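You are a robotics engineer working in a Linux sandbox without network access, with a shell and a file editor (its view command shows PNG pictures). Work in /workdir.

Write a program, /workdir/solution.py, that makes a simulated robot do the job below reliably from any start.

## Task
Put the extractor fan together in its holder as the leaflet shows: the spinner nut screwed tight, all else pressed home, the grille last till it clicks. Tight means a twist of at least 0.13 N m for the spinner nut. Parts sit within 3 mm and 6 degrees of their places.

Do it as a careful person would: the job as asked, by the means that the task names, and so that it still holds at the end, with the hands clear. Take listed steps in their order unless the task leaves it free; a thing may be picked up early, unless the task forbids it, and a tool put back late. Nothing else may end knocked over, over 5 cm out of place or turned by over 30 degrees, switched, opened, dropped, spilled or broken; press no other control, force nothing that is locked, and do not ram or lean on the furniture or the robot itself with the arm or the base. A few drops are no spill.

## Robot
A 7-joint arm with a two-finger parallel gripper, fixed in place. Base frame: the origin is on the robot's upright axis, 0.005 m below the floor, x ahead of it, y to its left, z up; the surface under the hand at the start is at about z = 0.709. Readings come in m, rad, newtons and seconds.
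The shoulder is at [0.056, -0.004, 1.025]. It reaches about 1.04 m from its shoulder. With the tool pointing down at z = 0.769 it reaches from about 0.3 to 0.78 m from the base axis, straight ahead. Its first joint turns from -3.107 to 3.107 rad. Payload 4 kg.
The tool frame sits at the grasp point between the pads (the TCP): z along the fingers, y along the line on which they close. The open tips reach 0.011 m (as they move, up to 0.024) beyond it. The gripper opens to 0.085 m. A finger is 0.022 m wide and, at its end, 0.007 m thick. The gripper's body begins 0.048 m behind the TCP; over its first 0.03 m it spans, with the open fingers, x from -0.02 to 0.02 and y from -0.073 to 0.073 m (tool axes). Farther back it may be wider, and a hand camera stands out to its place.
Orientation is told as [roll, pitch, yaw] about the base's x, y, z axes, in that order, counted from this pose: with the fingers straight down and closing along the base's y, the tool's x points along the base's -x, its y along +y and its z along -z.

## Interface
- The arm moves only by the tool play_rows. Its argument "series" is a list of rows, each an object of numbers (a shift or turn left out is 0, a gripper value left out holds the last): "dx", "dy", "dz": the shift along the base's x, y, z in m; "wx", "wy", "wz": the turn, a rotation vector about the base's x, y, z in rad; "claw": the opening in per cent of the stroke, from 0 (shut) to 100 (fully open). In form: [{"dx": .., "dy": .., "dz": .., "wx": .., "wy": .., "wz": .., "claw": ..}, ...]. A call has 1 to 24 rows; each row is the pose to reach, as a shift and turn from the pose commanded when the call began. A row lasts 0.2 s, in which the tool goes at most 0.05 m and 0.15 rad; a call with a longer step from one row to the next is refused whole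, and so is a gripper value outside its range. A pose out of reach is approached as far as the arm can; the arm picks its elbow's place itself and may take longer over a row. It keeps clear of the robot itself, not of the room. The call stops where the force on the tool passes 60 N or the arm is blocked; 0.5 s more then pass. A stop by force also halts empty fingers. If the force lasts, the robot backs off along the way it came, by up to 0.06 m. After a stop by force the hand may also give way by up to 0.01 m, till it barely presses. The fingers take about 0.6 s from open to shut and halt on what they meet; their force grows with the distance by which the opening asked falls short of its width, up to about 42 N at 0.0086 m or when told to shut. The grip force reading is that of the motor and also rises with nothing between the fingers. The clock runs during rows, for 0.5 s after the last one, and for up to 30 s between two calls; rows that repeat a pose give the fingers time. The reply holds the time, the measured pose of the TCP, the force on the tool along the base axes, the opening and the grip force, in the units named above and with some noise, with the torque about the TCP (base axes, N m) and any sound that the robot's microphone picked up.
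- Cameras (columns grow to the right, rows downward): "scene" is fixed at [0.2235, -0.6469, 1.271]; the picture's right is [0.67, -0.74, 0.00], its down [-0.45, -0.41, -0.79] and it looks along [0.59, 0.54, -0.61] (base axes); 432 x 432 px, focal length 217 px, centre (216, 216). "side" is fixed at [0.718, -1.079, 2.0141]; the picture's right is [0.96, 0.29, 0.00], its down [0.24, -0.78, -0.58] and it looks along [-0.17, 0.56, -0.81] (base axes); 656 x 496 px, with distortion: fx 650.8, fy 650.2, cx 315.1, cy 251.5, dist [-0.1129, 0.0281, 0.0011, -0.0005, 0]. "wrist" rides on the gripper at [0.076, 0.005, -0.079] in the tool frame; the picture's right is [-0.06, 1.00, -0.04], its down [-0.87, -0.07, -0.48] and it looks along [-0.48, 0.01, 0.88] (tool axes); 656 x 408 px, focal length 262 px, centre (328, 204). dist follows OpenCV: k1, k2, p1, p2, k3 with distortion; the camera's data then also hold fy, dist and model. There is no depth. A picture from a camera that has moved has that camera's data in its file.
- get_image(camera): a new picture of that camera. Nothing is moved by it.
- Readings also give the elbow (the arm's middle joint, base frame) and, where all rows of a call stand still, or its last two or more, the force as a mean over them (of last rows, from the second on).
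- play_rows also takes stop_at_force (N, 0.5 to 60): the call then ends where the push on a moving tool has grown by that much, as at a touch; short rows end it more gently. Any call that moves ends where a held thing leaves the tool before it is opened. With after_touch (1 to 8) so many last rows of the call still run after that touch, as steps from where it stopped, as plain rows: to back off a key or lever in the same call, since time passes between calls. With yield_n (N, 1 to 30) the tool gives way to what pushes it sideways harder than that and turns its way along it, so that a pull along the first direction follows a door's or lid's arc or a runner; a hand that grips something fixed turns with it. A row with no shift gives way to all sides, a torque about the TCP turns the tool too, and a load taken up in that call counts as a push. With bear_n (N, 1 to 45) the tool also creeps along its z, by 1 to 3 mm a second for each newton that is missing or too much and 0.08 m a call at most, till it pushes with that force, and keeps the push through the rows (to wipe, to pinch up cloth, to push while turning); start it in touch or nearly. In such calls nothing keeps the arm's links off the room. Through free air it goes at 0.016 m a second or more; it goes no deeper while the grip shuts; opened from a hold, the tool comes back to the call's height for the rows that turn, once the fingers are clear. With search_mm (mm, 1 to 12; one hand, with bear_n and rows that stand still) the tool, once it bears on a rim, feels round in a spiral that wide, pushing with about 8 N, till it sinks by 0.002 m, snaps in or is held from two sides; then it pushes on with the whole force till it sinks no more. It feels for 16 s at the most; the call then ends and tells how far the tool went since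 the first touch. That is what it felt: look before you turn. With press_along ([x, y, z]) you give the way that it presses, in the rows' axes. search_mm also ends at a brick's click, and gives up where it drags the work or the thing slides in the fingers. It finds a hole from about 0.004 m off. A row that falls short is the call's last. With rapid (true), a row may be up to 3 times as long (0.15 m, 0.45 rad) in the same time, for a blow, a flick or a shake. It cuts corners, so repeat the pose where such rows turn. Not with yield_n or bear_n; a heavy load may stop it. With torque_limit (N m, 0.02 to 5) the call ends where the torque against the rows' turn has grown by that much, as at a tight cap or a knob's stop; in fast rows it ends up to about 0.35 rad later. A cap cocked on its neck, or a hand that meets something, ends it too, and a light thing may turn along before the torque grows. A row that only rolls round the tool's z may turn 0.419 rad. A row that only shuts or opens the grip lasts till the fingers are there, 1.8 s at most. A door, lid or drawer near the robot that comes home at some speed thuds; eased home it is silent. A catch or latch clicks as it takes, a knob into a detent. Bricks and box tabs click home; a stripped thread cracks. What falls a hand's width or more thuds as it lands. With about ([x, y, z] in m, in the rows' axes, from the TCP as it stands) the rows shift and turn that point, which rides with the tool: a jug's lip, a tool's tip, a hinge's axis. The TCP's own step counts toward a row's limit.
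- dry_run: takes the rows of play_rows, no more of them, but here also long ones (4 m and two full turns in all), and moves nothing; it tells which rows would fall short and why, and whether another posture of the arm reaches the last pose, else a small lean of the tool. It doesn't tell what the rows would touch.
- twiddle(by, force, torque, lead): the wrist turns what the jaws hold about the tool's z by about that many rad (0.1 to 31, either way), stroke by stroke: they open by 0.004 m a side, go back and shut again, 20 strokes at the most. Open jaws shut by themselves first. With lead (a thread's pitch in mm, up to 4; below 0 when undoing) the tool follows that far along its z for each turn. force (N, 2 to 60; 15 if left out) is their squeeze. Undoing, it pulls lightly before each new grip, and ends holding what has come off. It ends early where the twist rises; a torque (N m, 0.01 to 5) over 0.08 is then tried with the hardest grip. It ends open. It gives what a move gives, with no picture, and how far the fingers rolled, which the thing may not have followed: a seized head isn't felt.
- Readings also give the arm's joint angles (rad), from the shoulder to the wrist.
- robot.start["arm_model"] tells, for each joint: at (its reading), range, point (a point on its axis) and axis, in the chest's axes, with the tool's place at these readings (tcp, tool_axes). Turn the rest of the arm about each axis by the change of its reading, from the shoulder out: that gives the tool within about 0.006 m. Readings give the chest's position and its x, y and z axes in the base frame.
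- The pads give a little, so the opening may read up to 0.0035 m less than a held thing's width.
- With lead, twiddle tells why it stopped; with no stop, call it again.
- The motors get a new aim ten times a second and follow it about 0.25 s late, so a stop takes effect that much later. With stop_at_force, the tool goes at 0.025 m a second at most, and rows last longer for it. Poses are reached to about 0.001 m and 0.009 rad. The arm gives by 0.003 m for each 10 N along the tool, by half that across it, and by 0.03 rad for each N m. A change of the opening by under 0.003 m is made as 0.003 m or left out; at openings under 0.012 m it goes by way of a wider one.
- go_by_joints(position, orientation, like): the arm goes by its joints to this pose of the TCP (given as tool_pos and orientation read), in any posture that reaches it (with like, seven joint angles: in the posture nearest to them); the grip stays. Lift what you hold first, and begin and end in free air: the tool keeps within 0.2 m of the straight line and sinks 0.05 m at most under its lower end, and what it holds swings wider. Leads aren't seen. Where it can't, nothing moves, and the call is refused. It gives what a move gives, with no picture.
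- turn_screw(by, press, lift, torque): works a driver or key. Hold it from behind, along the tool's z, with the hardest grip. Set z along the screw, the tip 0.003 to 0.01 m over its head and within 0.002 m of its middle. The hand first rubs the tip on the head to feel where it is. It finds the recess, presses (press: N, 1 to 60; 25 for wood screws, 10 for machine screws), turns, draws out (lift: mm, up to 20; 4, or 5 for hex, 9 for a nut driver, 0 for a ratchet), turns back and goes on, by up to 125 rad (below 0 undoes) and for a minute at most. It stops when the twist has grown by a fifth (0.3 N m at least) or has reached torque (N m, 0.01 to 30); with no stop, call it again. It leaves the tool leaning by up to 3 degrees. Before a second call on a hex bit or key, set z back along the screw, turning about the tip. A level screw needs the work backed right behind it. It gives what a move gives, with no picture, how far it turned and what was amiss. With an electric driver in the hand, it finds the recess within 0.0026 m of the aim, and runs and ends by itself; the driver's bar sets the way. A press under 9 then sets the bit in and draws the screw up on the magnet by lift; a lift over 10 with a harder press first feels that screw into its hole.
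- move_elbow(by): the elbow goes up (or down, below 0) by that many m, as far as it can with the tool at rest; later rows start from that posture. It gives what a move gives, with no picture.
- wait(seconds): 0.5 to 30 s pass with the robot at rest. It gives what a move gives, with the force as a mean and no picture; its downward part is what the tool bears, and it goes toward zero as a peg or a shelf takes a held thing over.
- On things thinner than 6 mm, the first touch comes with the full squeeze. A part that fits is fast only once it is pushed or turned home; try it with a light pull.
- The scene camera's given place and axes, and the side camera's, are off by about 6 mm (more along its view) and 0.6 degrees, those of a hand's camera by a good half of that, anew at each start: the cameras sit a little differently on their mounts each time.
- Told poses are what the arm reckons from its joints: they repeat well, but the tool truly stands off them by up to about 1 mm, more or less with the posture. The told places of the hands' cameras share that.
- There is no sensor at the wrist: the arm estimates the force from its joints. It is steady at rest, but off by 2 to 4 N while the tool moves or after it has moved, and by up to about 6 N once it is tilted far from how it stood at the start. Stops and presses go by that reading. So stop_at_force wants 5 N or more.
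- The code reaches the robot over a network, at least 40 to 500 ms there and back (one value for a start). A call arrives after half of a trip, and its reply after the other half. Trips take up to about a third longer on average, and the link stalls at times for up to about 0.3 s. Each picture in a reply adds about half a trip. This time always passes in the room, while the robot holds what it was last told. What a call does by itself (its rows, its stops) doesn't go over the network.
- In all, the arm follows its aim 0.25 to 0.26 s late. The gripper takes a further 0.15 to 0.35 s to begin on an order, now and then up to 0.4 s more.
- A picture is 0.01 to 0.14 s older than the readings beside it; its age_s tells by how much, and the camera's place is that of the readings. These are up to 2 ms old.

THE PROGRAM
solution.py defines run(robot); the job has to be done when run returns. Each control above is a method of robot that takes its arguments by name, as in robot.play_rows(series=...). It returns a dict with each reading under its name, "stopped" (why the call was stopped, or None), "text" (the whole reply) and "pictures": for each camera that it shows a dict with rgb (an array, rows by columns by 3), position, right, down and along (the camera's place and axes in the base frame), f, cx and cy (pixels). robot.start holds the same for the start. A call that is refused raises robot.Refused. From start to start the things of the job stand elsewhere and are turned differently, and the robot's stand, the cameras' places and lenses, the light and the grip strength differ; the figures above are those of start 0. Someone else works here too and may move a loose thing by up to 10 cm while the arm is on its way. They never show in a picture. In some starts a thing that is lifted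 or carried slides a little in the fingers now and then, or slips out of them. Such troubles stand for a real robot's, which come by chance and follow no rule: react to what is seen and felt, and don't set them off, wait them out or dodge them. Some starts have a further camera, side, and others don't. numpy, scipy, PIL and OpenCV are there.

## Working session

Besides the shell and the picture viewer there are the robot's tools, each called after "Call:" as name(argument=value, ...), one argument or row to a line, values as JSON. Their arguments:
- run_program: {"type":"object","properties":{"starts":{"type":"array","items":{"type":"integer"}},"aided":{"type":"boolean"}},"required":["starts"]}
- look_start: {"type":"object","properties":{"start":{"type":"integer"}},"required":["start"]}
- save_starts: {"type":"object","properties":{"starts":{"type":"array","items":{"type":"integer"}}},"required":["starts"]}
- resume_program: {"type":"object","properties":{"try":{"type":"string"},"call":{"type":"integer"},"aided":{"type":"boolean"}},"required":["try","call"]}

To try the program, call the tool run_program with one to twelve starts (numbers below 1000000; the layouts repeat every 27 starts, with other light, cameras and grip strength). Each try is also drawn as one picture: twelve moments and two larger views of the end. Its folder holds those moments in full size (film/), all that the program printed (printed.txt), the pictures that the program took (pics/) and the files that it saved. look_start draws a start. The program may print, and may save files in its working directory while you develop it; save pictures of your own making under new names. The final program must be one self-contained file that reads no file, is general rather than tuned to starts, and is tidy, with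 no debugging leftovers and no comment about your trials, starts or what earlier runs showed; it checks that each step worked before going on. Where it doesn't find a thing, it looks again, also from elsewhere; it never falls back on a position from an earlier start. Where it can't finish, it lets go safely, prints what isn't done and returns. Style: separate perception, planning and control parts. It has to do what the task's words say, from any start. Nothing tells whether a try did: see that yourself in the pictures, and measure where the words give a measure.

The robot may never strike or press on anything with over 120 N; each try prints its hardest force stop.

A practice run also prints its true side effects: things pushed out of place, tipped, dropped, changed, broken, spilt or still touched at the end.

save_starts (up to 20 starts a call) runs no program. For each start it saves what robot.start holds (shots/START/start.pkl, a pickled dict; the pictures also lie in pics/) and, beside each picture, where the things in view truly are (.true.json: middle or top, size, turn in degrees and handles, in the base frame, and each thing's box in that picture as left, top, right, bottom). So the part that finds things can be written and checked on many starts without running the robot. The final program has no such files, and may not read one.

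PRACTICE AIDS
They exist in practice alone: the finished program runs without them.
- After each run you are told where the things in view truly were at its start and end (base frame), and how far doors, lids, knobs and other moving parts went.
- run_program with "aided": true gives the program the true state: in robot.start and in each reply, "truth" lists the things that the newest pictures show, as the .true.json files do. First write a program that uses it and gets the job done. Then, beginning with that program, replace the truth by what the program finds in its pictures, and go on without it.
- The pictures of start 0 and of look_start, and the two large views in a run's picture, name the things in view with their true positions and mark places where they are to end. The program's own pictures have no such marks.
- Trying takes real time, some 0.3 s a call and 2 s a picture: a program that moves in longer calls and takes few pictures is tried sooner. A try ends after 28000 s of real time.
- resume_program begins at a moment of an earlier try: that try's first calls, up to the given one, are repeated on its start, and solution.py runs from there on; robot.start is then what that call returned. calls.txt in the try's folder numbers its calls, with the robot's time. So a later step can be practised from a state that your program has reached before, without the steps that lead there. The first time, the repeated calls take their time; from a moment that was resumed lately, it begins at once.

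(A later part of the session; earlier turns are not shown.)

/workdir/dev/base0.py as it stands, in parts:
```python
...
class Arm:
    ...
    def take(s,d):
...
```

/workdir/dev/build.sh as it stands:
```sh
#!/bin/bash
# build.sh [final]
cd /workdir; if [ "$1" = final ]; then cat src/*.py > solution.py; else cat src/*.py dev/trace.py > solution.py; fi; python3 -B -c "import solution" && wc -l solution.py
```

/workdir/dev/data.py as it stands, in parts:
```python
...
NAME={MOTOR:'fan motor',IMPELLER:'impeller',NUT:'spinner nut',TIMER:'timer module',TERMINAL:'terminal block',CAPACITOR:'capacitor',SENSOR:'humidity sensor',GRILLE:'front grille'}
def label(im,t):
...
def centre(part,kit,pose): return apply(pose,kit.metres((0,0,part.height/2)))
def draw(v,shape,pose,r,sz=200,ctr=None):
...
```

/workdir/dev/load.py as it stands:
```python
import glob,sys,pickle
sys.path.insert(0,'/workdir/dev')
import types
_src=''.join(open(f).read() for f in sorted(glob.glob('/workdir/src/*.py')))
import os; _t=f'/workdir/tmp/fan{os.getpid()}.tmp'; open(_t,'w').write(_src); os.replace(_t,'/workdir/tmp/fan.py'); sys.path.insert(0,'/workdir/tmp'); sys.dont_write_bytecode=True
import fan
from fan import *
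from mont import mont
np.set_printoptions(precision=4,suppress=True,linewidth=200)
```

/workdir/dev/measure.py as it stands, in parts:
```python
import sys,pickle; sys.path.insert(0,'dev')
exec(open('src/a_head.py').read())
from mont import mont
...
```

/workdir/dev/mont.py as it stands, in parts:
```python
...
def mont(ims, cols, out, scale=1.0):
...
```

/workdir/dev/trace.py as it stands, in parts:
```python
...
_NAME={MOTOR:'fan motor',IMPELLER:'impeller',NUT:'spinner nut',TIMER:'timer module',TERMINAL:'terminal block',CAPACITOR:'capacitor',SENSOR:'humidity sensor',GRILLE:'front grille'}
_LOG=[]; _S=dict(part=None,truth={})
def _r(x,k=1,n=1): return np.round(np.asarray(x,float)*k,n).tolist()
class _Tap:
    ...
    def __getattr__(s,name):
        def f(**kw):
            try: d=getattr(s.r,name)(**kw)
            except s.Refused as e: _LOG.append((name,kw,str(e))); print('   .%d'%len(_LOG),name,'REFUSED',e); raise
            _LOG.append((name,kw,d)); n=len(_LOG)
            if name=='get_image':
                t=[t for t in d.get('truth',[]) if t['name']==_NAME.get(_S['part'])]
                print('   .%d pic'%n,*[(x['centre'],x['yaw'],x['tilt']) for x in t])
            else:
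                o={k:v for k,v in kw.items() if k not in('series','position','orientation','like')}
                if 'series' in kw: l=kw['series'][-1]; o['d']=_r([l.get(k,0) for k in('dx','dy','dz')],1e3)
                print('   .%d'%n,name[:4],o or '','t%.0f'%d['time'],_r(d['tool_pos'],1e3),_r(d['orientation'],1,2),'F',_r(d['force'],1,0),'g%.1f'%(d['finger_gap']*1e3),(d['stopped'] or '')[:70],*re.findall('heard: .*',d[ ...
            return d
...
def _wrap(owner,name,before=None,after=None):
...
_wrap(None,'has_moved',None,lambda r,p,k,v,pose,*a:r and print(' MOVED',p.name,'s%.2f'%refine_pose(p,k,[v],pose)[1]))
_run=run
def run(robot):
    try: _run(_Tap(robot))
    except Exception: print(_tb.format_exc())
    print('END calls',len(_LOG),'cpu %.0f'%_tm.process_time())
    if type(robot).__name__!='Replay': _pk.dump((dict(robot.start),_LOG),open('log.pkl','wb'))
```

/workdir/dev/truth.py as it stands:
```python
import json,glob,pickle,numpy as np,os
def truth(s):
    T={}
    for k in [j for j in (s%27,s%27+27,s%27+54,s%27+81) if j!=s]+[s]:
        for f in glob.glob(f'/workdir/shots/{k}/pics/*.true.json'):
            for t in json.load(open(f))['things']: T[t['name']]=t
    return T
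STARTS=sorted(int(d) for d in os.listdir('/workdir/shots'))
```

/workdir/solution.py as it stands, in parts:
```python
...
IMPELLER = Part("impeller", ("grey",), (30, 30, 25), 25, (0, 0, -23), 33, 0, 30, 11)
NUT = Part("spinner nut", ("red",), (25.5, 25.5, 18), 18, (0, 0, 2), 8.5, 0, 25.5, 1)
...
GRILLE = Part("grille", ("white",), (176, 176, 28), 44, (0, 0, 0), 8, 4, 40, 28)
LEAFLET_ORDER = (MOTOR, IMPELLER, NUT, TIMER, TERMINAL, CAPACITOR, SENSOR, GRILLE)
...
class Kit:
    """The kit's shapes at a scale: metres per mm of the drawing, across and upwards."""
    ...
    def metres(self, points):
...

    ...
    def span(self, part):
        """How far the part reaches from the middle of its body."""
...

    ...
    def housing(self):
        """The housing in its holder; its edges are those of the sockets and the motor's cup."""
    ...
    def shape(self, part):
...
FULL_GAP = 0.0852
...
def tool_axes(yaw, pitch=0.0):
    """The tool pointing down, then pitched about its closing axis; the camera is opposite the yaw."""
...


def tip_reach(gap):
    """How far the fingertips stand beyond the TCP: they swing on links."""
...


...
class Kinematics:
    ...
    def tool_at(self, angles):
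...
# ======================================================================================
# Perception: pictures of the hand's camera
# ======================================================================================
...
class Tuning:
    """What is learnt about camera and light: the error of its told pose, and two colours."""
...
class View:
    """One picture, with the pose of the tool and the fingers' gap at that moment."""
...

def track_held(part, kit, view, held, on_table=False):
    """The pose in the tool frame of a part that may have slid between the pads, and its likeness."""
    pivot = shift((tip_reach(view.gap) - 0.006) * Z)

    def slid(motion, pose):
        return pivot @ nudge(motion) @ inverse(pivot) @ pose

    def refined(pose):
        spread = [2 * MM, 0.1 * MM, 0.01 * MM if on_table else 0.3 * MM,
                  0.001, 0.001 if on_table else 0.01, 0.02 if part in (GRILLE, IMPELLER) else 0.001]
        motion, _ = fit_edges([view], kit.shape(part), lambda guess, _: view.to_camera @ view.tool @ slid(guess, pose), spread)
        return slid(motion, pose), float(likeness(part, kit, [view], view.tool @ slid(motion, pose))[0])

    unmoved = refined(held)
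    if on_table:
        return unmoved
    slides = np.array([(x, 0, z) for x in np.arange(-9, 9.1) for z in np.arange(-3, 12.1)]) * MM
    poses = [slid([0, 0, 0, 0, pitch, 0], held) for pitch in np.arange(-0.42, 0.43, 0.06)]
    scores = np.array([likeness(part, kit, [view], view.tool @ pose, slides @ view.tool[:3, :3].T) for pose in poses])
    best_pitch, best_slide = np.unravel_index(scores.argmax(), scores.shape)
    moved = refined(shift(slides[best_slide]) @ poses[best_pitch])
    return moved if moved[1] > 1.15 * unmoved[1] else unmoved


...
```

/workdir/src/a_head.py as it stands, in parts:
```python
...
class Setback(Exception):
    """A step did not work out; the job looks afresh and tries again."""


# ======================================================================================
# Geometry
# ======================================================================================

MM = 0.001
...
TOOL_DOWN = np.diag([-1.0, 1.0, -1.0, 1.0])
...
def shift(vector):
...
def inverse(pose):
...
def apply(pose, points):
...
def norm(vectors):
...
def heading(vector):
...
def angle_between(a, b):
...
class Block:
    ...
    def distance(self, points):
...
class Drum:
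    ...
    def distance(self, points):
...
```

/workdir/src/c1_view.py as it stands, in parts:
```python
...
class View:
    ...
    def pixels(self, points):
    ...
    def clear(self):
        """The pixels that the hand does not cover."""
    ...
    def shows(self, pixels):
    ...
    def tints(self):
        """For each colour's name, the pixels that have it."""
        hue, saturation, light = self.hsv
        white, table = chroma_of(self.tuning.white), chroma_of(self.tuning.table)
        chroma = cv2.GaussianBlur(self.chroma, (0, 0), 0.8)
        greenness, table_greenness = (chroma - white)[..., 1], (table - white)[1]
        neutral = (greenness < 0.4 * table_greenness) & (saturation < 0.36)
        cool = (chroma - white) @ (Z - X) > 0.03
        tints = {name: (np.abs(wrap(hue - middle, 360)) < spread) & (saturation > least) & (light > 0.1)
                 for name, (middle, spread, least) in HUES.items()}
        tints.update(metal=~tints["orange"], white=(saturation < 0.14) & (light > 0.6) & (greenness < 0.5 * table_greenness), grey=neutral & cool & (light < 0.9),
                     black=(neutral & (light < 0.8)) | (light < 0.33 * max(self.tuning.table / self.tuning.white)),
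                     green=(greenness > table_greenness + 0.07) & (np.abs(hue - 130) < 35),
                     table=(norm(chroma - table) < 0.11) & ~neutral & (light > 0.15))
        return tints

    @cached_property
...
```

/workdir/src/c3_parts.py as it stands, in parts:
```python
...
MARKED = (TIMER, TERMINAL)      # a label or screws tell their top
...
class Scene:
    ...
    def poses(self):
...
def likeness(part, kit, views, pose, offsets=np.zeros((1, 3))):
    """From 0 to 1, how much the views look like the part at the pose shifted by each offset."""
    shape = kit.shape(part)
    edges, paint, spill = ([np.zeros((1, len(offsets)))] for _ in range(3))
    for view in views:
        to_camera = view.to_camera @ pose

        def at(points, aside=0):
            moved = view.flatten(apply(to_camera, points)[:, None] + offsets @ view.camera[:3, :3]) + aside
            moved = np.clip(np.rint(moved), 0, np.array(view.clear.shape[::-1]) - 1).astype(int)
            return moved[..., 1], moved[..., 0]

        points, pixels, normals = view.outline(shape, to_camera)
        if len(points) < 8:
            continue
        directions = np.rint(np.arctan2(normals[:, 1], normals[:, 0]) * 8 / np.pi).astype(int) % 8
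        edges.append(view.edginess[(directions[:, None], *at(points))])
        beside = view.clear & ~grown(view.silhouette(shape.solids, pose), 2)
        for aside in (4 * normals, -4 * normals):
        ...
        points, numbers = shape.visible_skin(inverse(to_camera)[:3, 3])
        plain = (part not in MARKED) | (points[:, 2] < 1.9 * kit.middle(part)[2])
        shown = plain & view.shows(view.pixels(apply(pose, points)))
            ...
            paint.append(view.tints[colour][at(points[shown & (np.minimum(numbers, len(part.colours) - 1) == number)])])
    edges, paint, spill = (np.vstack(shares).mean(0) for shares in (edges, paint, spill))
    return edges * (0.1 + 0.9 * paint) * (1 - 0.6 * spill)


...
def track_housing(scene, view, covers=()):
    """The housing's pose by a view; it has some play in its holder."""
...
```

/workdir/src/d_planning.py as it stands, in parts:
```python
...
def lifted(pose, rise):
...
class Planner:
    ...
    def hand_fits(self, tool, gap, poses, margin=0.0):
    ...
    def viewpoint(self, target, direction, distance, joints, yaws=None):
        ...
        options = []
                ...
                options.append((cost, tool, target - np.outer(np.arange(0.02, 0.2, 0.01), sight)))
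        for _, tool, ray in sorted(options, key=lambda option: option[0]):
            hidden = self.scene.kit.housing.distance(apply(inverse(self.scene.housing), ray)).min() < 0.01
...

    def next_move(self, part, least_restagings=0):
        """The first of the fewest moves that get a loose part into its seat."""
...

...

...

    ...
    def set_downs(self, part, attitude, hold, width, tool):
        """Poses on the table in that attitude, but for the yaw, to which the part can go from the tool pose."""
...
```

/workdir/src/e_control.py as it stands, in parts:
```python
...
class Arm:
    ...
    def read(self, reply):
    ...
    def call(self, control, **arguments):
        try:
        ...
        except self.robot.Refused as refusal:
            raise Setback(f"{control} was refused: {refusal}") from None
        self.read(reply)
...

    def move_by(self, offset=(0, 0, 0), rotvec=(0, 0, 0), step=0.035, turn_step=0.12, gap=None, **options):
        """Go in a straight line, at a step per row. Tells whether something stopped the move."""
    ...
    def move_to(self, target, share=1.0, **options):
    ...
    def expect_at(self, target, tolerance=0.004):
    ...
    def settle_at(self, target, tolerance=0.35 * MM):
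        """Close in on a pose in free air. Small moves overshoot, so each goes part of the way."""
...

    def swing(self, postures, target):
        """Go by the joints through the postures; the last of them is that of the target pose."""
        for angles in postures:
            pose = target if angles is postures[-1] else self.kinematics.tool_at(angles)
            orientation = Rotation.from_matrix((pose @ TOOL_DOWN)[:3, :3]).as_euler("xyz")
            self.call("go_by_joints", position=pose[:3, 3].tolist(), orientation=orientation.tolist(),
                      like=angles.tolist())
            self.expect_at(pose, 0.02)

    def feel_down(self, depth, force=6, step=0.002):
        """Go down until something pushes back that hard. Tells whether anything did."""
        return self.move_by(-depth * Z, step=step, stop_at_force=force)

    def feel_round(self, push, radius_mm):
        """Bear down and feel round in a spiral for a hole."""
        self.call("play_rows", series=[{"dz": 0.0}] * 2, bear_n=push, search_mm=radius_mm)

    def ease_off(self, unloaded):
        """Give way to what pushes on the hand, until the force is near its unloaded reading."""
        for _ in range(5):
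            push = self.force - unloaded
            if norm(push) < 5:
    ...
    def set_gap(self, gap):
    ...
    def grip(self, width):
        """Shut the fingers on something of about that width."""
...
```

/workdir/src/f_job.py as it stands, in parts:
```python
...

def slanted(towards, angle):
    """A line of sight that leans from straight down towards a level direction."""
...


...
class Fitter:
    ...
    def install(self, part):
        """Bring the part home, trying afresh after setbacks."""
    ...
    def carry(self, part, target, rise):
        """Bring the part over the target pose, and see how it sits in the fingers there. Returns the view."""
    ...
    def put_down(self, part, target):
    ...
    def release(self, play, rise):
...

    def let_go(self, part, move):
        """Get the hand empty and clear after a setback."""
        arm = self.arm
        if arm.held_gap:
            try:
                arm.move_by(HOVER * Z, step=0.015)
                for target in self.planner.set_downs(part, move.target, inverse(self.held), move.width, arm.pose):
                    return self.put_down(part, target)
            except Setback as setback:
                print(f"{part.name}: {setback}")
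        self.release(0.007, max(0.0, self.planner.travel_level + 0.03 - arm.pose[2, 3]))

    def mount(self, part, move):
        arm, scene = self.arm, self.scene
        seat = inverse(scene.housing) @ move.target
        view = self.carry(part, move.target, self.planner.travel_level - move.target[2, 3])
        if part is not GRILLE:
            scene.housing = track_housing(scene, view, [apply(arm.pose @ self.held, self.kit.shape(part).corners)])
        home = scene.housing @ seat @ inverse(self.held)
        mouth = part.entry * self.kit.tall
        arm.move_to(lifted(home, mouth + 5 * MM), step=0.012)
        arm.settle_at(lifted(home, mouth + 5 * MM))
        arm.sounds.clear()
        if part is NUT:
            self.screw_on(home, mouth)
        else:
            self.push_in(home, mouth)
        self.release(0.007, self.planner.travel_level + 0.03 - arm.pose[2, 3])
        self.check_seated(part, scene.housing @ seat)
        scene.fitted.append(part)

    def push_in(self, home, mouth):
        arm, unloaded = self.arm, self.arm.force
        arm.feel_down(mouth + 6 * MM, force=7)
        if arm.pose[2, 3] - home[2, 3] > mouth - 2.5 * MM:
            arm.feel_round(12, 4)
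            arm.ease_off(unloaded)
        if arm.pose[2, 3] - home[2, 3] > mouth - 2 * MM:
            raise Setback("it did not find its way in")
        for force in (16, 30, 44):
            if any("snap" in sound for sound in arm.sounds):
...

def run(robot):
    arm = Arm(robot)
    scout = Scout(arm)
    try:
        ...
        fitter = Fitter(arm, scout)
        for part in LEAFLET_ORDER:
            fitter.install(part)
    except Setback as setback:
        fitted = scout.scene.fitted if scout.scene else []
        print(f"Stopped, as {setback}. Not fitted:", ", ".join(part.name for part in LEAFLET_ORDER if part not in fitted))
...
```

```bash
cd /workdir && python3 - <<'E'
import re
def sub(f,a,b):
    s=open(f).read(); assert s.count(a)==1,(f,a,s.count(a)); open(f,'w').write(s.replace(a,b))
open('dev/sub.py','w').write('''def sub(f,a,b):
    f='/workdir/'+f; s=open(f).read(); assert s.count(a)==1,(f,a[:60],s.count(a)); open(f,'w').write(s.replace(a,b))
def between(f,a,b,new):
    """replace from the start of a up to (not including) b"""
    f='/workdir/'+f; s=open(f).read(); assert s.count(a)==1,(f,a,s.count(a)); i=s.index(a); j=s.index(b,i+1) if b else len(s); open(f,'w').write(s[:i]+new+s[j:])
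''')
import sys; sys.path.insert(0,'dev'); from sub import *
between('src/e_control.py','    def swing(','    def feel_down(','''    def swing(self, postures, target):
        """Go by the joints through the postures; the last of them is that of the target pose."""
        for angles in postures[:-1]:
            self.swing_to(angles, self.kinematics.tool_at(angles))
        self.swing_to(postures[-1], target)

    def swing_to(self, angles, pose, splits=3):
        """One move by the joints, or its two halves if the robot finds no way for the whole."""
        orientation = Rotation.from_matrix((pose @ TOOL_DOWN)[:3, :3]).as_euler("xyz")
        try:
            self.call("go_by_joints", position=pose[:3, 3].tolist(), orientation=orientation.tolist(),
                      like=angles.tolist())
        except Refusal:
            if not splits:
                raise
            middle = (self.joints + angles) / 2
            self.swing_to(middle, self.kinematics.tool_at(middle), splits - 1)
            self.swing_to(angles, pose, splits - 1)
        self.expect_at(pose, 0.02)

''')
sub('src/e_control.py','raise Setback(f"{control} was refused','raise Refusal(f"{control} was refused')
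sub('src/e_control.py','bear_n=push, search_mm=radius_mm)','bear_n=push, search_mm=radius_mm, press_along=[0, 0, -1])')
sub('src/a_head.py','''tries again."""
''','''tries again."""


class Refusal(Setback):
    """The robot would not carry out a call."""
''')
between('src/d_planning.py','        for _, tool, ray in sorted(options','    def next_move','''        if options:
            costs, tools, rays = (np.array(column) for column in zip(*options))
            hidden = self.scene.kit.housing.distance(apply(inverse(self.scene.housing), rays)).min(1) < 0.01
            for tool in tools[np.argsort(costs + 0.6 * hidden)]:
                if self.hand_fits(tool, FULL_GAP, self.scene.poses(), 0.008):
                    return tool
        raise Setback("there is no way to look at it")

''')
between('src/c3_parts.py','        plain = (part not in MARKED)','    edges, paint, spill = (np.vstack','''        colours = np.take(part.colours, numbers, mode="clip")
        if part in MARKED:
            colours = np.where(points[:, 2] > 1.9 * kit.middle(part)[2], "marked", colours)
        shown = view.shows(view.pixels(apply(pose, points)))
        paint += [view.tints[colour][at(points[shown & (colours == colour)])] for colour in set(colours)]
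''')
sub('src/c1_view.py','''        return tints
''','''        return {**tints, "marked": ~tints["table"]}
''')
between('src/f_job.py','    def let_go(self','def run(robot)','''    def let_go(self, part, move):
        """Get the hand empty and clear after a setback."""
        arm = self.arm
        if arm.held_gap:
            try:
                arm.move_by(max(0.0, self.headroom(part)) * Z, step=0.015)
                for target in self.planner.set_downs(part, move.target, inverse(self.held), move.width, arm.pose):
                    return self.put_down(part, target)
            except Setback as setback:
                print(f"{part.name}: {setback}")
        if arm.held_gap:
            arm.held_gap = None
            arm.feel_down(arm.pose[2, 3] - self.scene.table.level, force=8, step=0.005)
        self.release(0.007, max(0.0, self.headroom(part)))

    def headroom(self, part):
        """How far the hand has to rise to be clear of the fan with that part in it."""
        top = self.scene.seat(part)[2, 3] + part.height * self.kit.tall
        return max(self.planner.travel_level, top + 0.01) + 0.03 - self.arm.pose[2, 3]

    def mount(self, part, move):
        arm, scene = self.arm, self.scene
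        seat = inverse(scene.housing) @ move.target
        view = self.carry(part, move.target, self.planner.travel_level - move.target[2, 3])
        if part is not GRILLE:
            scene.housing = track_housing(scene, view, [apply(arm.pose @ self.held, self.kit.shape(part).corners)])
        home = scene.housing @ seat @ inverse(self.held)
        askew = norm(self.held[:2, 3]) > 1.5 * MM or angle_between(self.held[:3, 2], -Z) > 0.05
        if (part is NUT and askew) or not self.planner.hand_fits(lifted(home, 1.5 * MM), arm.gap, scene.poses()):
            raise Setback("it has slid too far in the fingers")
        mouth = part.entry * self.kit.tall
        arm.move_to(lifted(home, mouth + 5 * MM), step=0.012)
        arm.settle_at(lifted(home, mouth + 5 * MM))
        arm.sounds.clear()
        if part is NUT:
            self.screw_on(home, mouth)
        else:
            self.push_in(home, mouth)
        self.release(0.007, self.headroom(part))
        if not arm.heard_snap():
            self.press_on_top(part, home)
        scene.fitted.append(part)

    def push_in(self, home, mouth):
        arm, unloaded = self.arm, self.arm.force
        arm.feel_down(mouth + 6 * MM, force=7)
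        if arm.pose[2, 3] - home[2, 3] > mouth - 2.5 * MM:
            arm.feel_round(12, 4)
            arm.ease_off(unloaded)
        if arm.pose[2, 3] - home[2, 3] > mouth - 2 * MM:
            raise Setback("it did not find its way in")
        if not arm.heard_snap():
            arm.press_down(arm.pose[2, 3] - home[2, 3], HOME_FORCE)
        arm.ease_off(unloaded)

    def screw_on(self, home, mouth):
        arm = self.arm
        arm.feel_down(mouth + 5 * MM)
        arm.held_gap = None
        for _ in range(8):
            arm.call("twiddle", by=25, force=20, torque=0.2, lead=1.25)
            if arm.stopped:
                break
        arm.move_to(shift(home[:3, 3]) @ tool_axes(heading(-arm.pose[:, 0])))
        arm.grip(NUT.hold_width * self.kit.wide)
        arm.held_gap = None
        if not arm.move_by(rotvec=-0.9 * Z, turn_step=0.04, torque_limit=0.45):
            raise Setback("it did not get tight")

    def press_on_top(self, part, home):
        """Press a part home with the fingertips, and check how high it stands then."""
        arm = self.arm
        gap = 0.012 if part is IMPELLER else 0.0
        top = apply(self.scene.seat(part), self.kit.metres((0, 0, part.height)))
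        pose = shift(top) @ tool_axes(heading(-home[:, 0])) @ shift(-tip_reach(gap) * Z)
        arm.set_gap(gap)
        self.scout.travel(lifted(pose, arm.pose[2, 3] - pose[2, 3]))
        arm.move_to(lifted(pose, 0.012), step=0.012)
        arm.feel_down(0.02)
        if part is not NUT:
            unloaded = arm.force
            arm.press_down(arm.pose[2, 3] - pose[2, 3], HOME_FORCE)
            arm.ease_off(unloaded)
        proud = arm.pose[2, 3] - pose[2, 3]
        arm.move_by(self.headroom(part) * Z, step=0.02)
        if abs(proud) > 2 * MM and not arm.heard_snap():
            raise Setback(f"its top is {proud / MM:.1f} mm off")


''')
sub('src/f_job.py','''def slanted(''','''HOME_FORCE = 46


def slanted(''')
sub('src/f_job.py','''        for part in LEAFLET_ORDER:
            fitter.install(part)
''','''        for part in LEAFLET_ORDER:
            fitter.install(part)
        arm.move_by(0.05 * Z)
''')
sub('src/e_control.py','''    def feel_round(''','''    def press_down(self, depth, force):
        """Push something down by that depth, with up to that force; the arm gives meanwhile."""
        travel = max(depth, 0.0) + 0.7 * MM * force
        self.feel_down(travel, force, step=travel / 23.5)

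    def heard_snap(self):
        return any("snap" in sound or "click" in sound for sound in self.sounds)

    def feel_round(''')
# trace to file
s=open('dev/trace.py').read()
s=s.replace("_LOG=[];","import builtins as _b\n_F=[None]\ndef print(*a):\n    _b.print(*a,file=_F[0],flush=True)\n_LOG=[];")
s=s.replace("""def run(robot):
    try:""","""def run(robot):
    if type(robot).__name__!='Replay': _F[0]=open('trace.txt','w')
    try:""")
s=s.replace("(d['stopped'] or '')[:70]","(d['stopped'] or '').replace('the force on the tool changed by as much as was asked','F').replace('stopped in ','').split('; the commanded')[0][:150],*re.findall('rolled: .*',d['text'])")
s=s.replace("_run=run","""_wrap(Fitter,'push_in',lambda s,h,m:print(' HOME',_r(h[:3,3],1e3),'mouth',_r(m,1e3)))
_wrap(Fitter,'screw_on',lambda s,h,m:print(' HOME',_r(h[:3,3],1e3),'mouth',_r(m,1e3)))
_wrap(Fitter,'press_on_top',lambda s,p,h:print(' PRESS',p.name,'tcp expected',_r(s.scene.seat(p)[2,3]+p.height*s.kit.tall+tip_reach(0),1e3)))
_run=run""")
open('dev/trace.py','w').write(s)
E
cat > dev/rep.py <<'E'
#!/usr/bin/env python3
"""summary of the traces of the given run dirs"""
import sys,re,glob,pickle,numpy as np
for d in sorted(sum([glob.glob(f'/workdir/runs/{a}*') for a in sys.argv[1:]],[])):
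    try: L=open(d+'/trace.txt').read().split('\n')
    except FileNotFoundError: print(d,'no trace'); continue
    out=[];notes=[];cur=None;n=0;t=0
    for l in L:
        if m:=re.match(r'   \.(\d+)',l): n=int(m[1]); t=(re.findall(r' t(\d+) ',l) or [t])[0]
        if l.startswith('=='): out.append(l.split()[1][:3]+':')
        elif l.startswith(' PLAN'): out[-1]+='M' if 'mount' in l else 'r'
        elif l.startswith(' PRESS'): out[-1]+='P'
        elif l.startswith('   .'):
            if out:
                if 'search_mm' in l: out[-1]+='s'
                if ' twid' in l: out[-1]+='t'
                if 'snap' in l.split('heard')[-1] and 'heard' in l: out[-1]+='!'
            if 'REFUSED' in l: notes.append(f'.{n} refused')
            if 'heard' in l and re.sub('snap|[, ]','',l.split('heard:')[1]): notes.append(f'.{n} heard'+l.split('heard:')[1])
        elif l.startswith('SCENE'):
            if 'missing []' not in l: notes.append(l[l.index('missing'):])
        elif l and not l.startswith((' HELD',' HOUSE',' MARK',' MOVED',' HOME','END','The fan',' ~')): notes.append(f'.{n} '+l.replace('; trying again','')[:150])
    print(d.split('/')[-1],'OK ' if 'The fan is assembled.' in L else 'BAD',f't{t} n{n}',L[-2].split('calls')[-1].split(' ',2)[-1],' '.join(out))
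    for x in notes[:8]+(['...']+notes[-2:] if len(notes)>10 else notes[8:]): print('      ',x)
E
chmod +x dev/rep.py
cat > dev/replay.py <<'E'
"""replay a run's log through the current (or the run's own) program; raises Stop at call n"""
import pickle,glob,sys,types,numpy as np
class Stop(BaseException): pass
class Replay:
    class Refused(Exception): pass
    def __init__(s,run,upto=10**9):
        s.dir=glob.glob(f'/workdir/runs/{run}*')[0]
        s.start,s.log=pickle.load(open(s.dir+'/log.pkl','rb')); s.i=0; s.upto=min(upto,len(s.log))
    def __getattr__(s,name):
        def f(**kw):
            if s.i>=s.upto: raise Stop()
            n,k,d=s.log[s.i]; s.i+=1
            if n!=name: print('DIVERGED at',s.i,n,name); raise Stop()
            if isinstance(d,str): raise s.Refused(d)
            return d
        return f
def frames(mod,run,upto):
    """run mod.run up to the call; returns dict function name -> locals, and the Replay"""
    r=Replay(run,upto); out={}
    try: mod.run(r)
    except Stop:
        tb=sys.exc_info()[2]
        while tb: out[tb.tb_frame.f_code.co_name]=tb.tb_frame.f_locals; tb=tb.tb_next
    return out,r
def own(run):
    """the run's own program as a module, without its trace"""
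    d=glob.glob(f'/workdir/runs/{run}*')[0]; m=types.ModuleType('own'); sys.modules['own']=m
    exec(compile(open(d+'/solution.py').read().split('# ---------------- dev trace')[0],d+'/solution.py','exec'),m.__dict__); return m
E
dev/build.sh
```

```text
1686 solution.py
```

Call:
run_program(
  starts=[128,112,108,109],
  aided=true,
)

```text
start 128: the program ran to its end; ended at 768 s after 310 calls; force stops 0; side effects: none; picture: runs/017_start128/film.png
truly, at the start (base frame, m): capacitor middle [0.385, -0.527, 0.751], turned 62.0 degrees; humidity sensor middle [0.489, 0.132, 0.751], turned -15.0 degrees; fan motor middle [0.337, -0.263, 0.757], turned -57.0 degrees; impeller middle [0.387, 0.061, 0.752], turned 3.0 degrees; spinner nut middle [0.46, -0.293, 0.749], turned -60.0 degrees; timer module middle [0.404, 0.22, 0.747], turned 68.0 degrees; terminal block middle [0.38, -0.335, 0.747], turned -6.0 degrees; front grille middle [0.606, 0.056, 0.762], turned -32.0 degrees; fan housing middle [0.518, -0.143, 0.777], turned -95.0 degrees; leaflet middle [0.795, -0.255, 0.876], turned -93.0 degrees
truly, at the end (base frame, m): capacitor middle [0.575, -0.148, 0.818], turned 85.0 degrees; humidity sensor middle [0.46, -0.137, 0.818], turned -50.0 degrees; fan motor middle [0.517, -0.142, 0.78], turned 141.0 degrees; impeller middle [0.517, -0.142, 0.796], turned -43.0 degrees; spinner nut middle [0.517, -0.142, 0.818], turned -137.0 degrees; timer module middle [0.512, -0.2, 0.818], turned -94.0 degrees; terminal block middle [0.522, -0.085, 0.817], turned -95.0 degrees; front grille middle [0.517, -0.142, 0.829], turned -95.0 degrees; fan housing middle [0.517, -0.142, 0.777], turned -95.0 degrees; leaflet middle [0.795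, -0.255, 0.876], turned -93.0 degrees

start 112: the program ran to its end; ended at 1428 s after 598 calls; force stops 0; side effects: none; picture: runs/017_start112/film.png
truly, at the start (base frame, m): capacitor middle [0.481, -0.319, 0.678], turned -152.0 degrees; humidity sensor middle [0.477, 0.217, 0.678], turned -18.0 degrees; fan motor middle [0.479, -0.55, 0.689], turned -129.0 degrees; impeller middle [0.467, -0.4, 0.68], turned 157.0 degrees; spinner nut middle [0.553, -0.426, 0.676], turned -119.0 degrees; timer module middle [0.461, -0.091, 0.675], turned -1.0 degrees; terminal block middle [0.358, -0.472, 0.675], turned -163.0 degrees; front grille middle [0.594, 0.094, 0.69], turned -172.0 degrees
truly, at the end (base frame, m): capacitor middle [0.691, -0.2, 0.747], turned -97.0 degrees; humidity sensor middle [0.543, -0.183, 0.749], turned -62.0 degrees; fan motor middle [0.619, -0.192, 0.709], turned 77.0 degrees; impeller middle [0.619, -0.192, 0.724], turned 176.0 degrees; spinner nut middle [0.619, -0.192, 0.747], turned 167.0 degrees; timer module middle [0.61, -0.264, 0.747], turned -97.0 degrees; terminal block middle [0.627, -0.121, 0.746], turned -97.0 degrees; front grille middle [0.594, 0.094, 0.69], turned -172.0 degrees

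start 108: the program ran to its end; ended at 813 s after 344 calls; force stops 0; side effects: none; picture: runs/017_start108/film.png
truly, at the start (base frame, m): capacitor middle [0.461, -0.498, 0.719], turned -134.0 degrees; humidity sensor middle [0.709, -0.289, 0.719], turned 48.0 degrees; fan motor middle [0.698, -0.528, 0.729], turned 109.0 degrees; impeller middle [0.61, -0.407, 0.72], turned 36.0 degrees; spinner nut middle [0.443, 0.103, 0.717], turned -90.0 degrees; timer module middle [0.586, 0.259, 0.717], turned -58.0 degrees; terminal block middle [0.437, -0.283, 0.718], turned -76.0 degrees; front grille middle [0.619, 0.088, 0.729], turned -105.0 degrees; fan housing middle [0.61, -0.159, 0.744], turned -91.0 degrees
truly, at the end (base frame, m): capacitor middle [0.678, -0.161, 0.781], turned -92.0 degrees; humidity sensor middle [0.544, -0.157, 0.781], turned 76.0 degrees; fan motor middle [0.61, -0.159, 0.746], turned -108.0 degrees; impeller middle [0.61, -0.159, 0.76], turned 47.0 degrees; spinner nut middle [0.61, -0.159, 0.781], turned 164.0 degrees; timer module middle [0.609, -0.226, 0.781], turned 89.0 degrees; terminal block middle [0.612, -0.092, 0.78], turned -91.0 degrees; front grille middle [0.61, -0.159, 0.791], turned -91.0 degrees; fan housing middle [0.61, -0.159, 0.744], turned -91.0 degrees; leaflet middle [0.894, -0.047, 0.848], turned -81.0 degrees

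start 109: the program ran to its end; ended at 922 s after 330 calls; force stops 0; side effects: none; picture: runs/017_start109/film.png
truly, at the start (base frame, m): capacitor middle [0.34, -0.246, 0.812], turned -87.0 degrees; humidity sensor middle [0.271, -0.282, 0.812], turned -43.0 degrees; fan motor middle [0.208, -0.545, 0.82], turned -8.0 degrees; impeller middle [0.303, -0.468, 0.814], turned -134.0 degrees; spinner nut middle [0.641, -0.21, 0.81], turned -140.0 degrees; timer module middle [0.415, -0.181, 0.808], turned -111.0 degrees; terminal block middle [0.077, -0.592, 0.808], turned -43.0 degrees; front grille middle [0.538, -0.095, 0.825], turned -32.0 degrees; fan housing middle [0.455, -0.395, 0.841], turned -128.0 degrees
truly, at the end (base frame, m): capacitor middle [0.507, -0.436, 0.885], turned -128.0 degrees; humidity sensor middle [0.404, -0.355, 0.885], turned -21.0 degrees; fan motor middle [0.455, -0.395, 0.844], turned 35.0 degrees; impeller middle [0.455, -0.395, 0.861], turned -104.0 degrees; spinner nut middle [0.455, -0.395, 0.885], turned 122.0 degrees; timer module middle [0.415, -0.447, 0.885], turned -128.0 degrees; terminal block middle [0.496, -0.344, 0.884], turned 52.0 degrees; front grille middle [0.455, -0.395, 0.897], turned -38.0 degrees; fan housing middle [0.455, -0.395, 0.841], turned -128.0 degrees; leaflet middle [0.739, -0.532, 0.94], turned -133.0 degrees
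```

```bash
cd /workdir; dev/rep.py 017; du -sh runs/017_start128; df -h /workdir | tail -1
```

```text
017_start108 OK  t813 n344 cpu 40 mot:rM! imp:M! spi:MtttP tim:rMsMs! ter:Ms! cap:MP hum:MsP gri:M!
       missing ['motor']
       .206 timer module: it did not find its way in
017_start109 OK  t922 n330 cpu 36 mot:rM! imp:M! spi:MttttP tim:rrM! ter:rMs! cap:MP hum:MP gri:Ms!
       .164 refused
       .208 refused
017_start112 BAD t1428 n598 cpu 84 mot:rrM! imp:M! spi:MMttttP tim:rrMs! ter:rMs! cap:MP hum:MP
       .130 spinner nut: it is no longer where it was
       .194 refused
       .328 humidity sensor: its top is 4.1 mm off
       .352 humidity sensor: it is nowhere to be seen
       .377 humidity sensor: it is nowhere to be seen
       .402 humidity sensor: it is nowhere to be seen
       .420 humidity sensor: there is no way to take it
       .446 humidity sensor: it is nowhere to be seen
       ...
       .596 humidity sensor: it is nowhere to be seen
       .598 Stopped, as the humidity sensor could not be fitted. Not fitted: humidity sensor, grille
017_start128 OK  t768 n310 cpu 35 mot:rM! imp:MM! spi:MtttP tim:rMs! ter:rM! cap:MP hum:MP gri:Ms!
       .88 impeller: it is no longer where it was
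       .156 refused
       .198 refused
81M	runs/017_start128
/dev/vda        252G  3.2G   78G   4% /
```

```bash
cd /workdir && cat > dev/sec.sh <<'E'
#!/bin/bash
# sec.sh run from to : trace lines between two call numbers
awk -v a=$2 -v b=$3 '{ if (match($0,/^   \.[0-9]+/)) n=substr($0,5,RLENGTH-4)+0; if (n>=a && n<=b) print }' /workdir/runs/$1*/trace.txt | sed -e "s/'stop_at_force'/saf/; s/'d': //; s/, /,/g; s/\.0\([],]\)/\1/g; s/-0\([],]\)/0\1/g; s/^ *//"
E
chmod +x dev/sec.sh; dev/sec.sh 017_start112 308 330; echo; dev/sec.sh 017_start108 192 208
```

```text
.308 play {saf: 10,[-0.7,-0.4,-55.1]} t911 [476.8,216.4,701.4] [-0.01,0,-2.88] F [1,-1,0] g35.3 
.309 play {[0,0,0]} t913 [476.8,216.3,701.4] [-0.01,0,-2.88] F [1,-1,0] g17.3 
.310 pic ([0.477,0.217,0.678],-18,0)
HELD d [-0.1,0,0] [0,0,0] s0.12
.311 play {[0,0,55]} t915 [476.8,216.2,756.4] [-0.01,0,-2.88] F [1,0,-1] g17.3 
.312 go_b  t918 [546.4,-184.7,810.3] [0,0,2.77] F [0,1,-1] g17.3 
.313 pic ([0.547,-0.184,0.787],-55,0)
HELD d [-5.8,-0.1,7] [0,0.1,0] s0.27
HOUSE d [-0.2,0.2] 0.13
.314 play {[5.1,-1.3,-21.6]} t921 [551.4,-184.8,788.8] [0,0,2.76] F [1,0,0] g17.3 
.315 play {[0.1,-0.6,-0.1]} t922 [551.7,-186.2,788] [0,0,2.76] F [1,0,0] g17.3 
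HOME [551.5,-186,776.4] mouth 7.3
.316 play {saf: 7,[0,0,-13.3]} t924 [551.8,-186.1,777.6] [0,0,2.76] F [0,1,5] g17.3 
.317 play {saf: 46,[0,0,-33.4]} t930 [554.9,-187,767.8] [0,0.01,2.76] F [-9,3,44] g17.3 
.318 play {[-1.5,0.4,15.3]} t931 [554.9,-187.1,767.8] [0,0.01,2.76] F [2,-2,16] g17.3 
.319 play {[0.2,-0.2,5.4]} t932 [553.6,-187,767.7] [0,0.01,2.76] F [3,-1,7] g17.3 
.320 play {[0.3,-0.1,2.2]} t933 [552.4,-186.5,767.6] [0,0,2.76] F [2,-1,4] g17.3 
.321 play {[0,0,0]} t935 [552.3,-186.5,767.6] [0,0,2.76] F [0,0,-1] g23.8 
.322 play {[0,0,38.2]} t936 [550.1,-185.3,803.3] [0,0,2.76] F [0,0,0] g24.1 
PRESS humidity sensor tcp expected 782.0
.323 play {[0,0,0]} t938 [550.4,-185.5,803.2] [0,0,2.76] F [0,0,1] g0.0 
.324 go_b  t939 [546.7,-184.1,803] [0,0,2.77] F [0,0,0] g0.0 
.325 play {[0,0.1,-9]} t940 [546.4,-183.8,794.3] [0,0,2.76] F [0,0,1] g0.0 
.326 play {saf: 6,[0,0,-20]} t942 [546.8,-184.2,786] [0,0,2.76] F [-1,0,1] g0.0 row 7: F
.327 play {saf: 46,[0,0,-36.2]} t947 [546.6,-183.9,786.1] [0,-0.01,2.76] F [0,2,4] g0.0 row 19: F
.328 play {[0,0,19.7]} t948 [546.5,-183.2,804] [0,0,2.76] F [0,1,0] g0.0 
humidity sensor: its top is 4.1 mm off; trying again
.329 play {[0,0,0]} t950 [546.7,-183.4,804.2] [0,0,2.76] F [0,1,0] g7.9 
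.330 play {[0,0,1.8]} t951 [547.1,-183.4,806.4] [0,0,2.76] F [0,0,-1] g7.9 

.192 play {[0,0,0]} t510 [581.2,281.7,741.8] [0,0,-2.53] F [0,0,-1] g16.3 
.193 pic ([0.581,0.282,0.719],125,0)
HELD d [0,0,0] [0,0,0] s0.63
.194 play {[0,0,55]} t512 [580.8,281.2,796.8] [0,0,-2.53] F [0,0,-2] g16.3 
.195 go_b  t514 [652.8,31.3,859.6] [0,0.03,-2.85] F [0,0,-2] g16.3 
.196 go_b  t516 [608.9,-226.1,842.1] [0,0,3.11] F [0,1,-1] g16.3 
.197 pic ([0.609,-0.226,0.819],88,0)
HELD d [-0.5,0,0] [0,-0.3,0] s0.71
HOUSE d [-0.3,0.2] 0.2
.198 play {[0.2,0.3,-27.2]} t517 [608.4,-225.9,814.3] [0,0.01,3.12] F [-1,1,0] g16.3 
.199 play {[0.4,0.1,0.3]} t518 [608.5,-225.9,814.6] [0,0.01,3.12] F [-1,1,0] g16.3 
.200 play {[0.3,0.1,0.2]} t519 [609.7,-225.3,815.5] [0,0,3.12] F [-1,1,-1] g16.3 
.201 play {[-0.3,-0.2,-0.3]} t520 [609.6,-225.4,815.4] [0,0,3.12] F [-1,1,-1] g16.3 
.202 play {[-0.2,-0.2,-0.2]} t521 [609.4,-226.6,814.3] [0,0.01,3.12] F [0,1,-1] g16.3 
HOME [609.1,-225.8,803.3] mouth 6.6
.203 play {saf: 7,[0,0,-12.6]} t522 [608.9,-226.4,810.2] [0,0.01,3.12] F [-1,1,1] g16.3 row 7: F
.204 play {'bear_n': 12,'search_mm': 4,'press_along': [0,0,-1],[0,0,0]} t540 [607.7,-227,809] [-0.01,0.01,3.11] F [2,2,5] g16.3 
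.205 play {[0.4,0.1,1.8]} t540 [607.7,-227,809] [-0.01,0.01,3.11] F [2,2,4] g16.3 
.206 play {[0.4,0.2,1.4]} t541 [607.6,-227,809.1] [-0.01,0.01,3.11] F [3,1,1] g16.3 
timer module: it did not find its way in; trying again
.207 play {[0,0,29.4]} t542 [605.5,-228.5,836.1] [-0.01,0,3.12] F [0,1,-2] g16.3 
.208 go_b  t544 [545.3,-357.5,796.6] [0,0,3.12] F [0,0,-1] g16.3 
```

```bash
cd /workdir && cat dev/data.py | sed -n 1,80p; cat dev/mont.py
```

```text
from load import *
import glob,time
from truth import truth
SETS=[s for s in range(108,135) if s!=132]
def data(s): return pickle.load(open(sorted(glob.glob(f'/workdir/runs/01[123]_start{s}/shots.pkl'))[-1],'rb'))
NAME={MOTOR:'fan motor',IMPELLER:'impeller',NUT:'spinner nut',TIMER:'timer module',TERMINAL:'terminal block',CAPACITOR:'capacitor',SENSOR:'humidity sensor',GRILLE:'front grille'}
def label(im,t):
    im=np.ascontiguousarray(im); cv2.putText(im,str(t),(3,16),0,0.55,(0,255,255),2); return im
def scene(s):
    D=data(s); T=truth(s); H,w,t,m=pickle.load(open('/workdir/tmp/house.pkl','rb'))[s]
    zt=T['front grille']['foot_top_z'][0]-.0004; kit=Kit(w,(H[2,3]-zt)/PLATE_HEIGHT)
    V=[View(d['pic'],d['tool'],d['gap'],Tuning(m)) for d in D['shots']]
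    tun=learn_colours(V[:11],H,kit); V=[v.retuned(tun) for v in V]
    for v,d in zip(V,D['shots']): v.tag=d['tag']
    return D,T,H,kit,zt,V
def true_pose(part,t,kit):
    """bbox centre, tilt, yaw"""
    return np.array(t['centre']),t['tilt'],t['yaw']
def centre(part,kit,pose): return apply(pose,kit.metres((0,0,part.height/2)))
def draw(v,shape,pose,r,sz=200,ctr=None):
    ctr=apply(pose,shape.corners.mean(0)) if ctr is None else ctr
    c=v.pixels(ctr); k=sz/2/(r*v.focal/norm(v.eye-ctr))
    I=cv2.warpAffine(v.picture['rgb'][...,::-1],np.array([[k,0,sz/2-k*c[0]],[0,k,sz/2-k*c[1]]]),(sz,sz),flags=cv2.INTER_CUBIC)
    _,P,_=v.outline(shape,v.to_camera@pose)
    for u in np.round((P-c)*k+sz/2).astype(int):
        if 0<=u.min() and u.max()<sz: I[u[1],u[0]]=(0,255,255)
    return I
import sys, cv2, numpy as np
def mont(ims, cols, out, scale=1.0):
    h=max(i.shape[0] for i in ims); w=max(i.shape[1] for i in ims)
    rows=(len(ims)+cols-1)//cols
    M=np.zeros((rows*h,cols*w,3),np.uint8)
    for k,i in enumerate(ims):
        if i.ndim==2: i=np.dstack([i]*3)
        M[k//cols*h:k//cols*h+i.shape[0],k%cols*w:k%cols*w+i.shape[1]]=i
    if scale!=1: M=cv2.resize(M,None,fx=scale,fy=scale,interpolation=cv2.INTER_AREA if scale<1 else cv2.INTER_CUBIC)
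    cv2.imwrite(out,M)
if __name__=='__main__':
    out,cols,scale=sys.argv[1],int(sys.argv[2]),float(sys.argv[3])
    ims=[]
    for f in sys.argv[4:]:
        i=cv2.imread(f)
        if i is None: continue
        cv2.putText(i,f[-32:],(3,14),0,0.45,(0,255,255),1); ims.append(i)
    mont(ims,cols,out,scale)
```

```bash
cd /workdir && python3 - <<'E'
import sys; sys.path.insert(0,'dev'); from sub import *
sub('dev/trace.py','_run=run','''_EV=[]
def _ev(fn,p,v,pose,out,**k):
    sc=_S['scout'].scene; t=v.tuning
    _EV.append(dict(fn=fn,n=next(i+1 for i,l in enumerate(_LOG) if l[0]=='get_image' and l[2]['pictures']['wrist'] is v.picture),part=p and p.name,tool=v.tool,gap=v.gap,tuning=(t.mount,t.white,t.table),kit=(sc.kit.wide,sc.kit.tall),housing=sc.housing,zt=sc.table.level,fitted=[q.name for q in sc.fitted],loose={q.name:x for q,x in sc.loose.items()},pose=pose,out=out,**k))
_wrap(Scout,'measure_workplace',lambda s:_S.update(scout=s))
_wrap(None,'track_held',None,lambda r,p,k,v,h,**kw:_ev('held',p,v,h,r,**kw))
_wrap(None,'track_housing',None,lambda r,s,v,*a:_ev('house',_S['part'],v,None,r))
_wrap(None,'has_moved',None,lambda r,p,k,v,pose,*a:_ev('moved',p,v,pose,r,tol=a[0]))
_run=run''')
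sub('dev/trace.py',"""    if type(robot).__name__!='Replay': _pk.dump((dict(robot.start),_LOG),open('log.pkl','wb'))""","""    if type(robot).__name__!='Replay': _pk.dump((dict(robot.start),_LOG),open('log.pkl','wb'))
    _pk.dump(_EV,open(robot.dir+'/events.pkl' if type(robot).__name__=='Replay' else 'events.pkl','wb'))""")
E
dev/build.sh
cat > dev/rerun.py <<'E'
import sys; sys.path[:0]=['/workdir/dev','/workdir']; sys.dont_write_bytecode=True
from replay import *
import solution
try: solution.run(Replay(sys.argv[1],int(sys.argv[2]) if len(sys.argv)>2 else 10**9))
except Stop: pass
E
export OMP_NUM_THREADS=1 OPENBLAS_NUM_THREADS=1; for s in 108 109 112 128; do echo 017_start$s; done | xargs -P2 -I{} sh -c 'python3 dev/rerun.py {} | tail -1'
cat > dev/ev.py <<'E'
from data import *
PARTS={p.name:p for p in LEAFLET_ORDER}
def runs(*pre): return sorted(d for a in pre for d in glob.glob(f'/workdir/runs/{a}*') if os.path.exists(d+'/events.pkl'))
def events(d,fn=None,keep=lambda e:True):
    E=[e for e in pickle.load(open(d+'/events.pkl','rb')) if fn in(None,e['fn']) and keep(e)]
    if not E: return
    st,log=pickle.load(open(d+'/log.pkl','rb'))
    for e in E:
        r=log[e['n']-1][2]; e=types.SimpleNamespace(**e); e.run=d.split('/')[-1].replace('_start','_')
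        e.view=View(r['pictures']['wrist'],e.tool,e.gap,Tuning(*e.tuning)); e.kit=Kit(*e.kit); e.part=PARTS.get(e.part); e.log=log
        e.truth={t['name']:t for t in r.get('truth',[])}; e.t=e.truth.get(NAME.get(e.part))
        yield e
E
cat > dev/t_held.py <<'E'
from ev import *
ims=[]
for d in runs(*sys.argv[2:]):
    for e in events(d,'held',lambda e:e['part'][:3] in sys.argv[1].split(',')):
        ot=getattr(e,'on_table',False)
        h,s=track_held(e.part,e.kit,e.view,e.pose,ot)
        err=e.tool[:3,:3].T@(centre(e.part,e.kit,e.tool@h)-e.t['centre'])*1e3 if e.t else np.zeros(3)
        ims.append(label(draw(e.view,e.kit.shape(e.part),e.tool@h,1.7*e.kit.span(e.part),250),f'{e.run[4:]}.{e.n} {s:.2f} {np.round(err).astype(int)}'))
mont(ims,6,'/workdir/tmp/m.png')
E
cd dev && python3 t_held.py hum,cap,spi 017
```

```text
1695 solution.py
END calls 330 cpu 36
END calls 344 cpu 40
END calls 310 cpu 34
END calls 598 cpu 81
```

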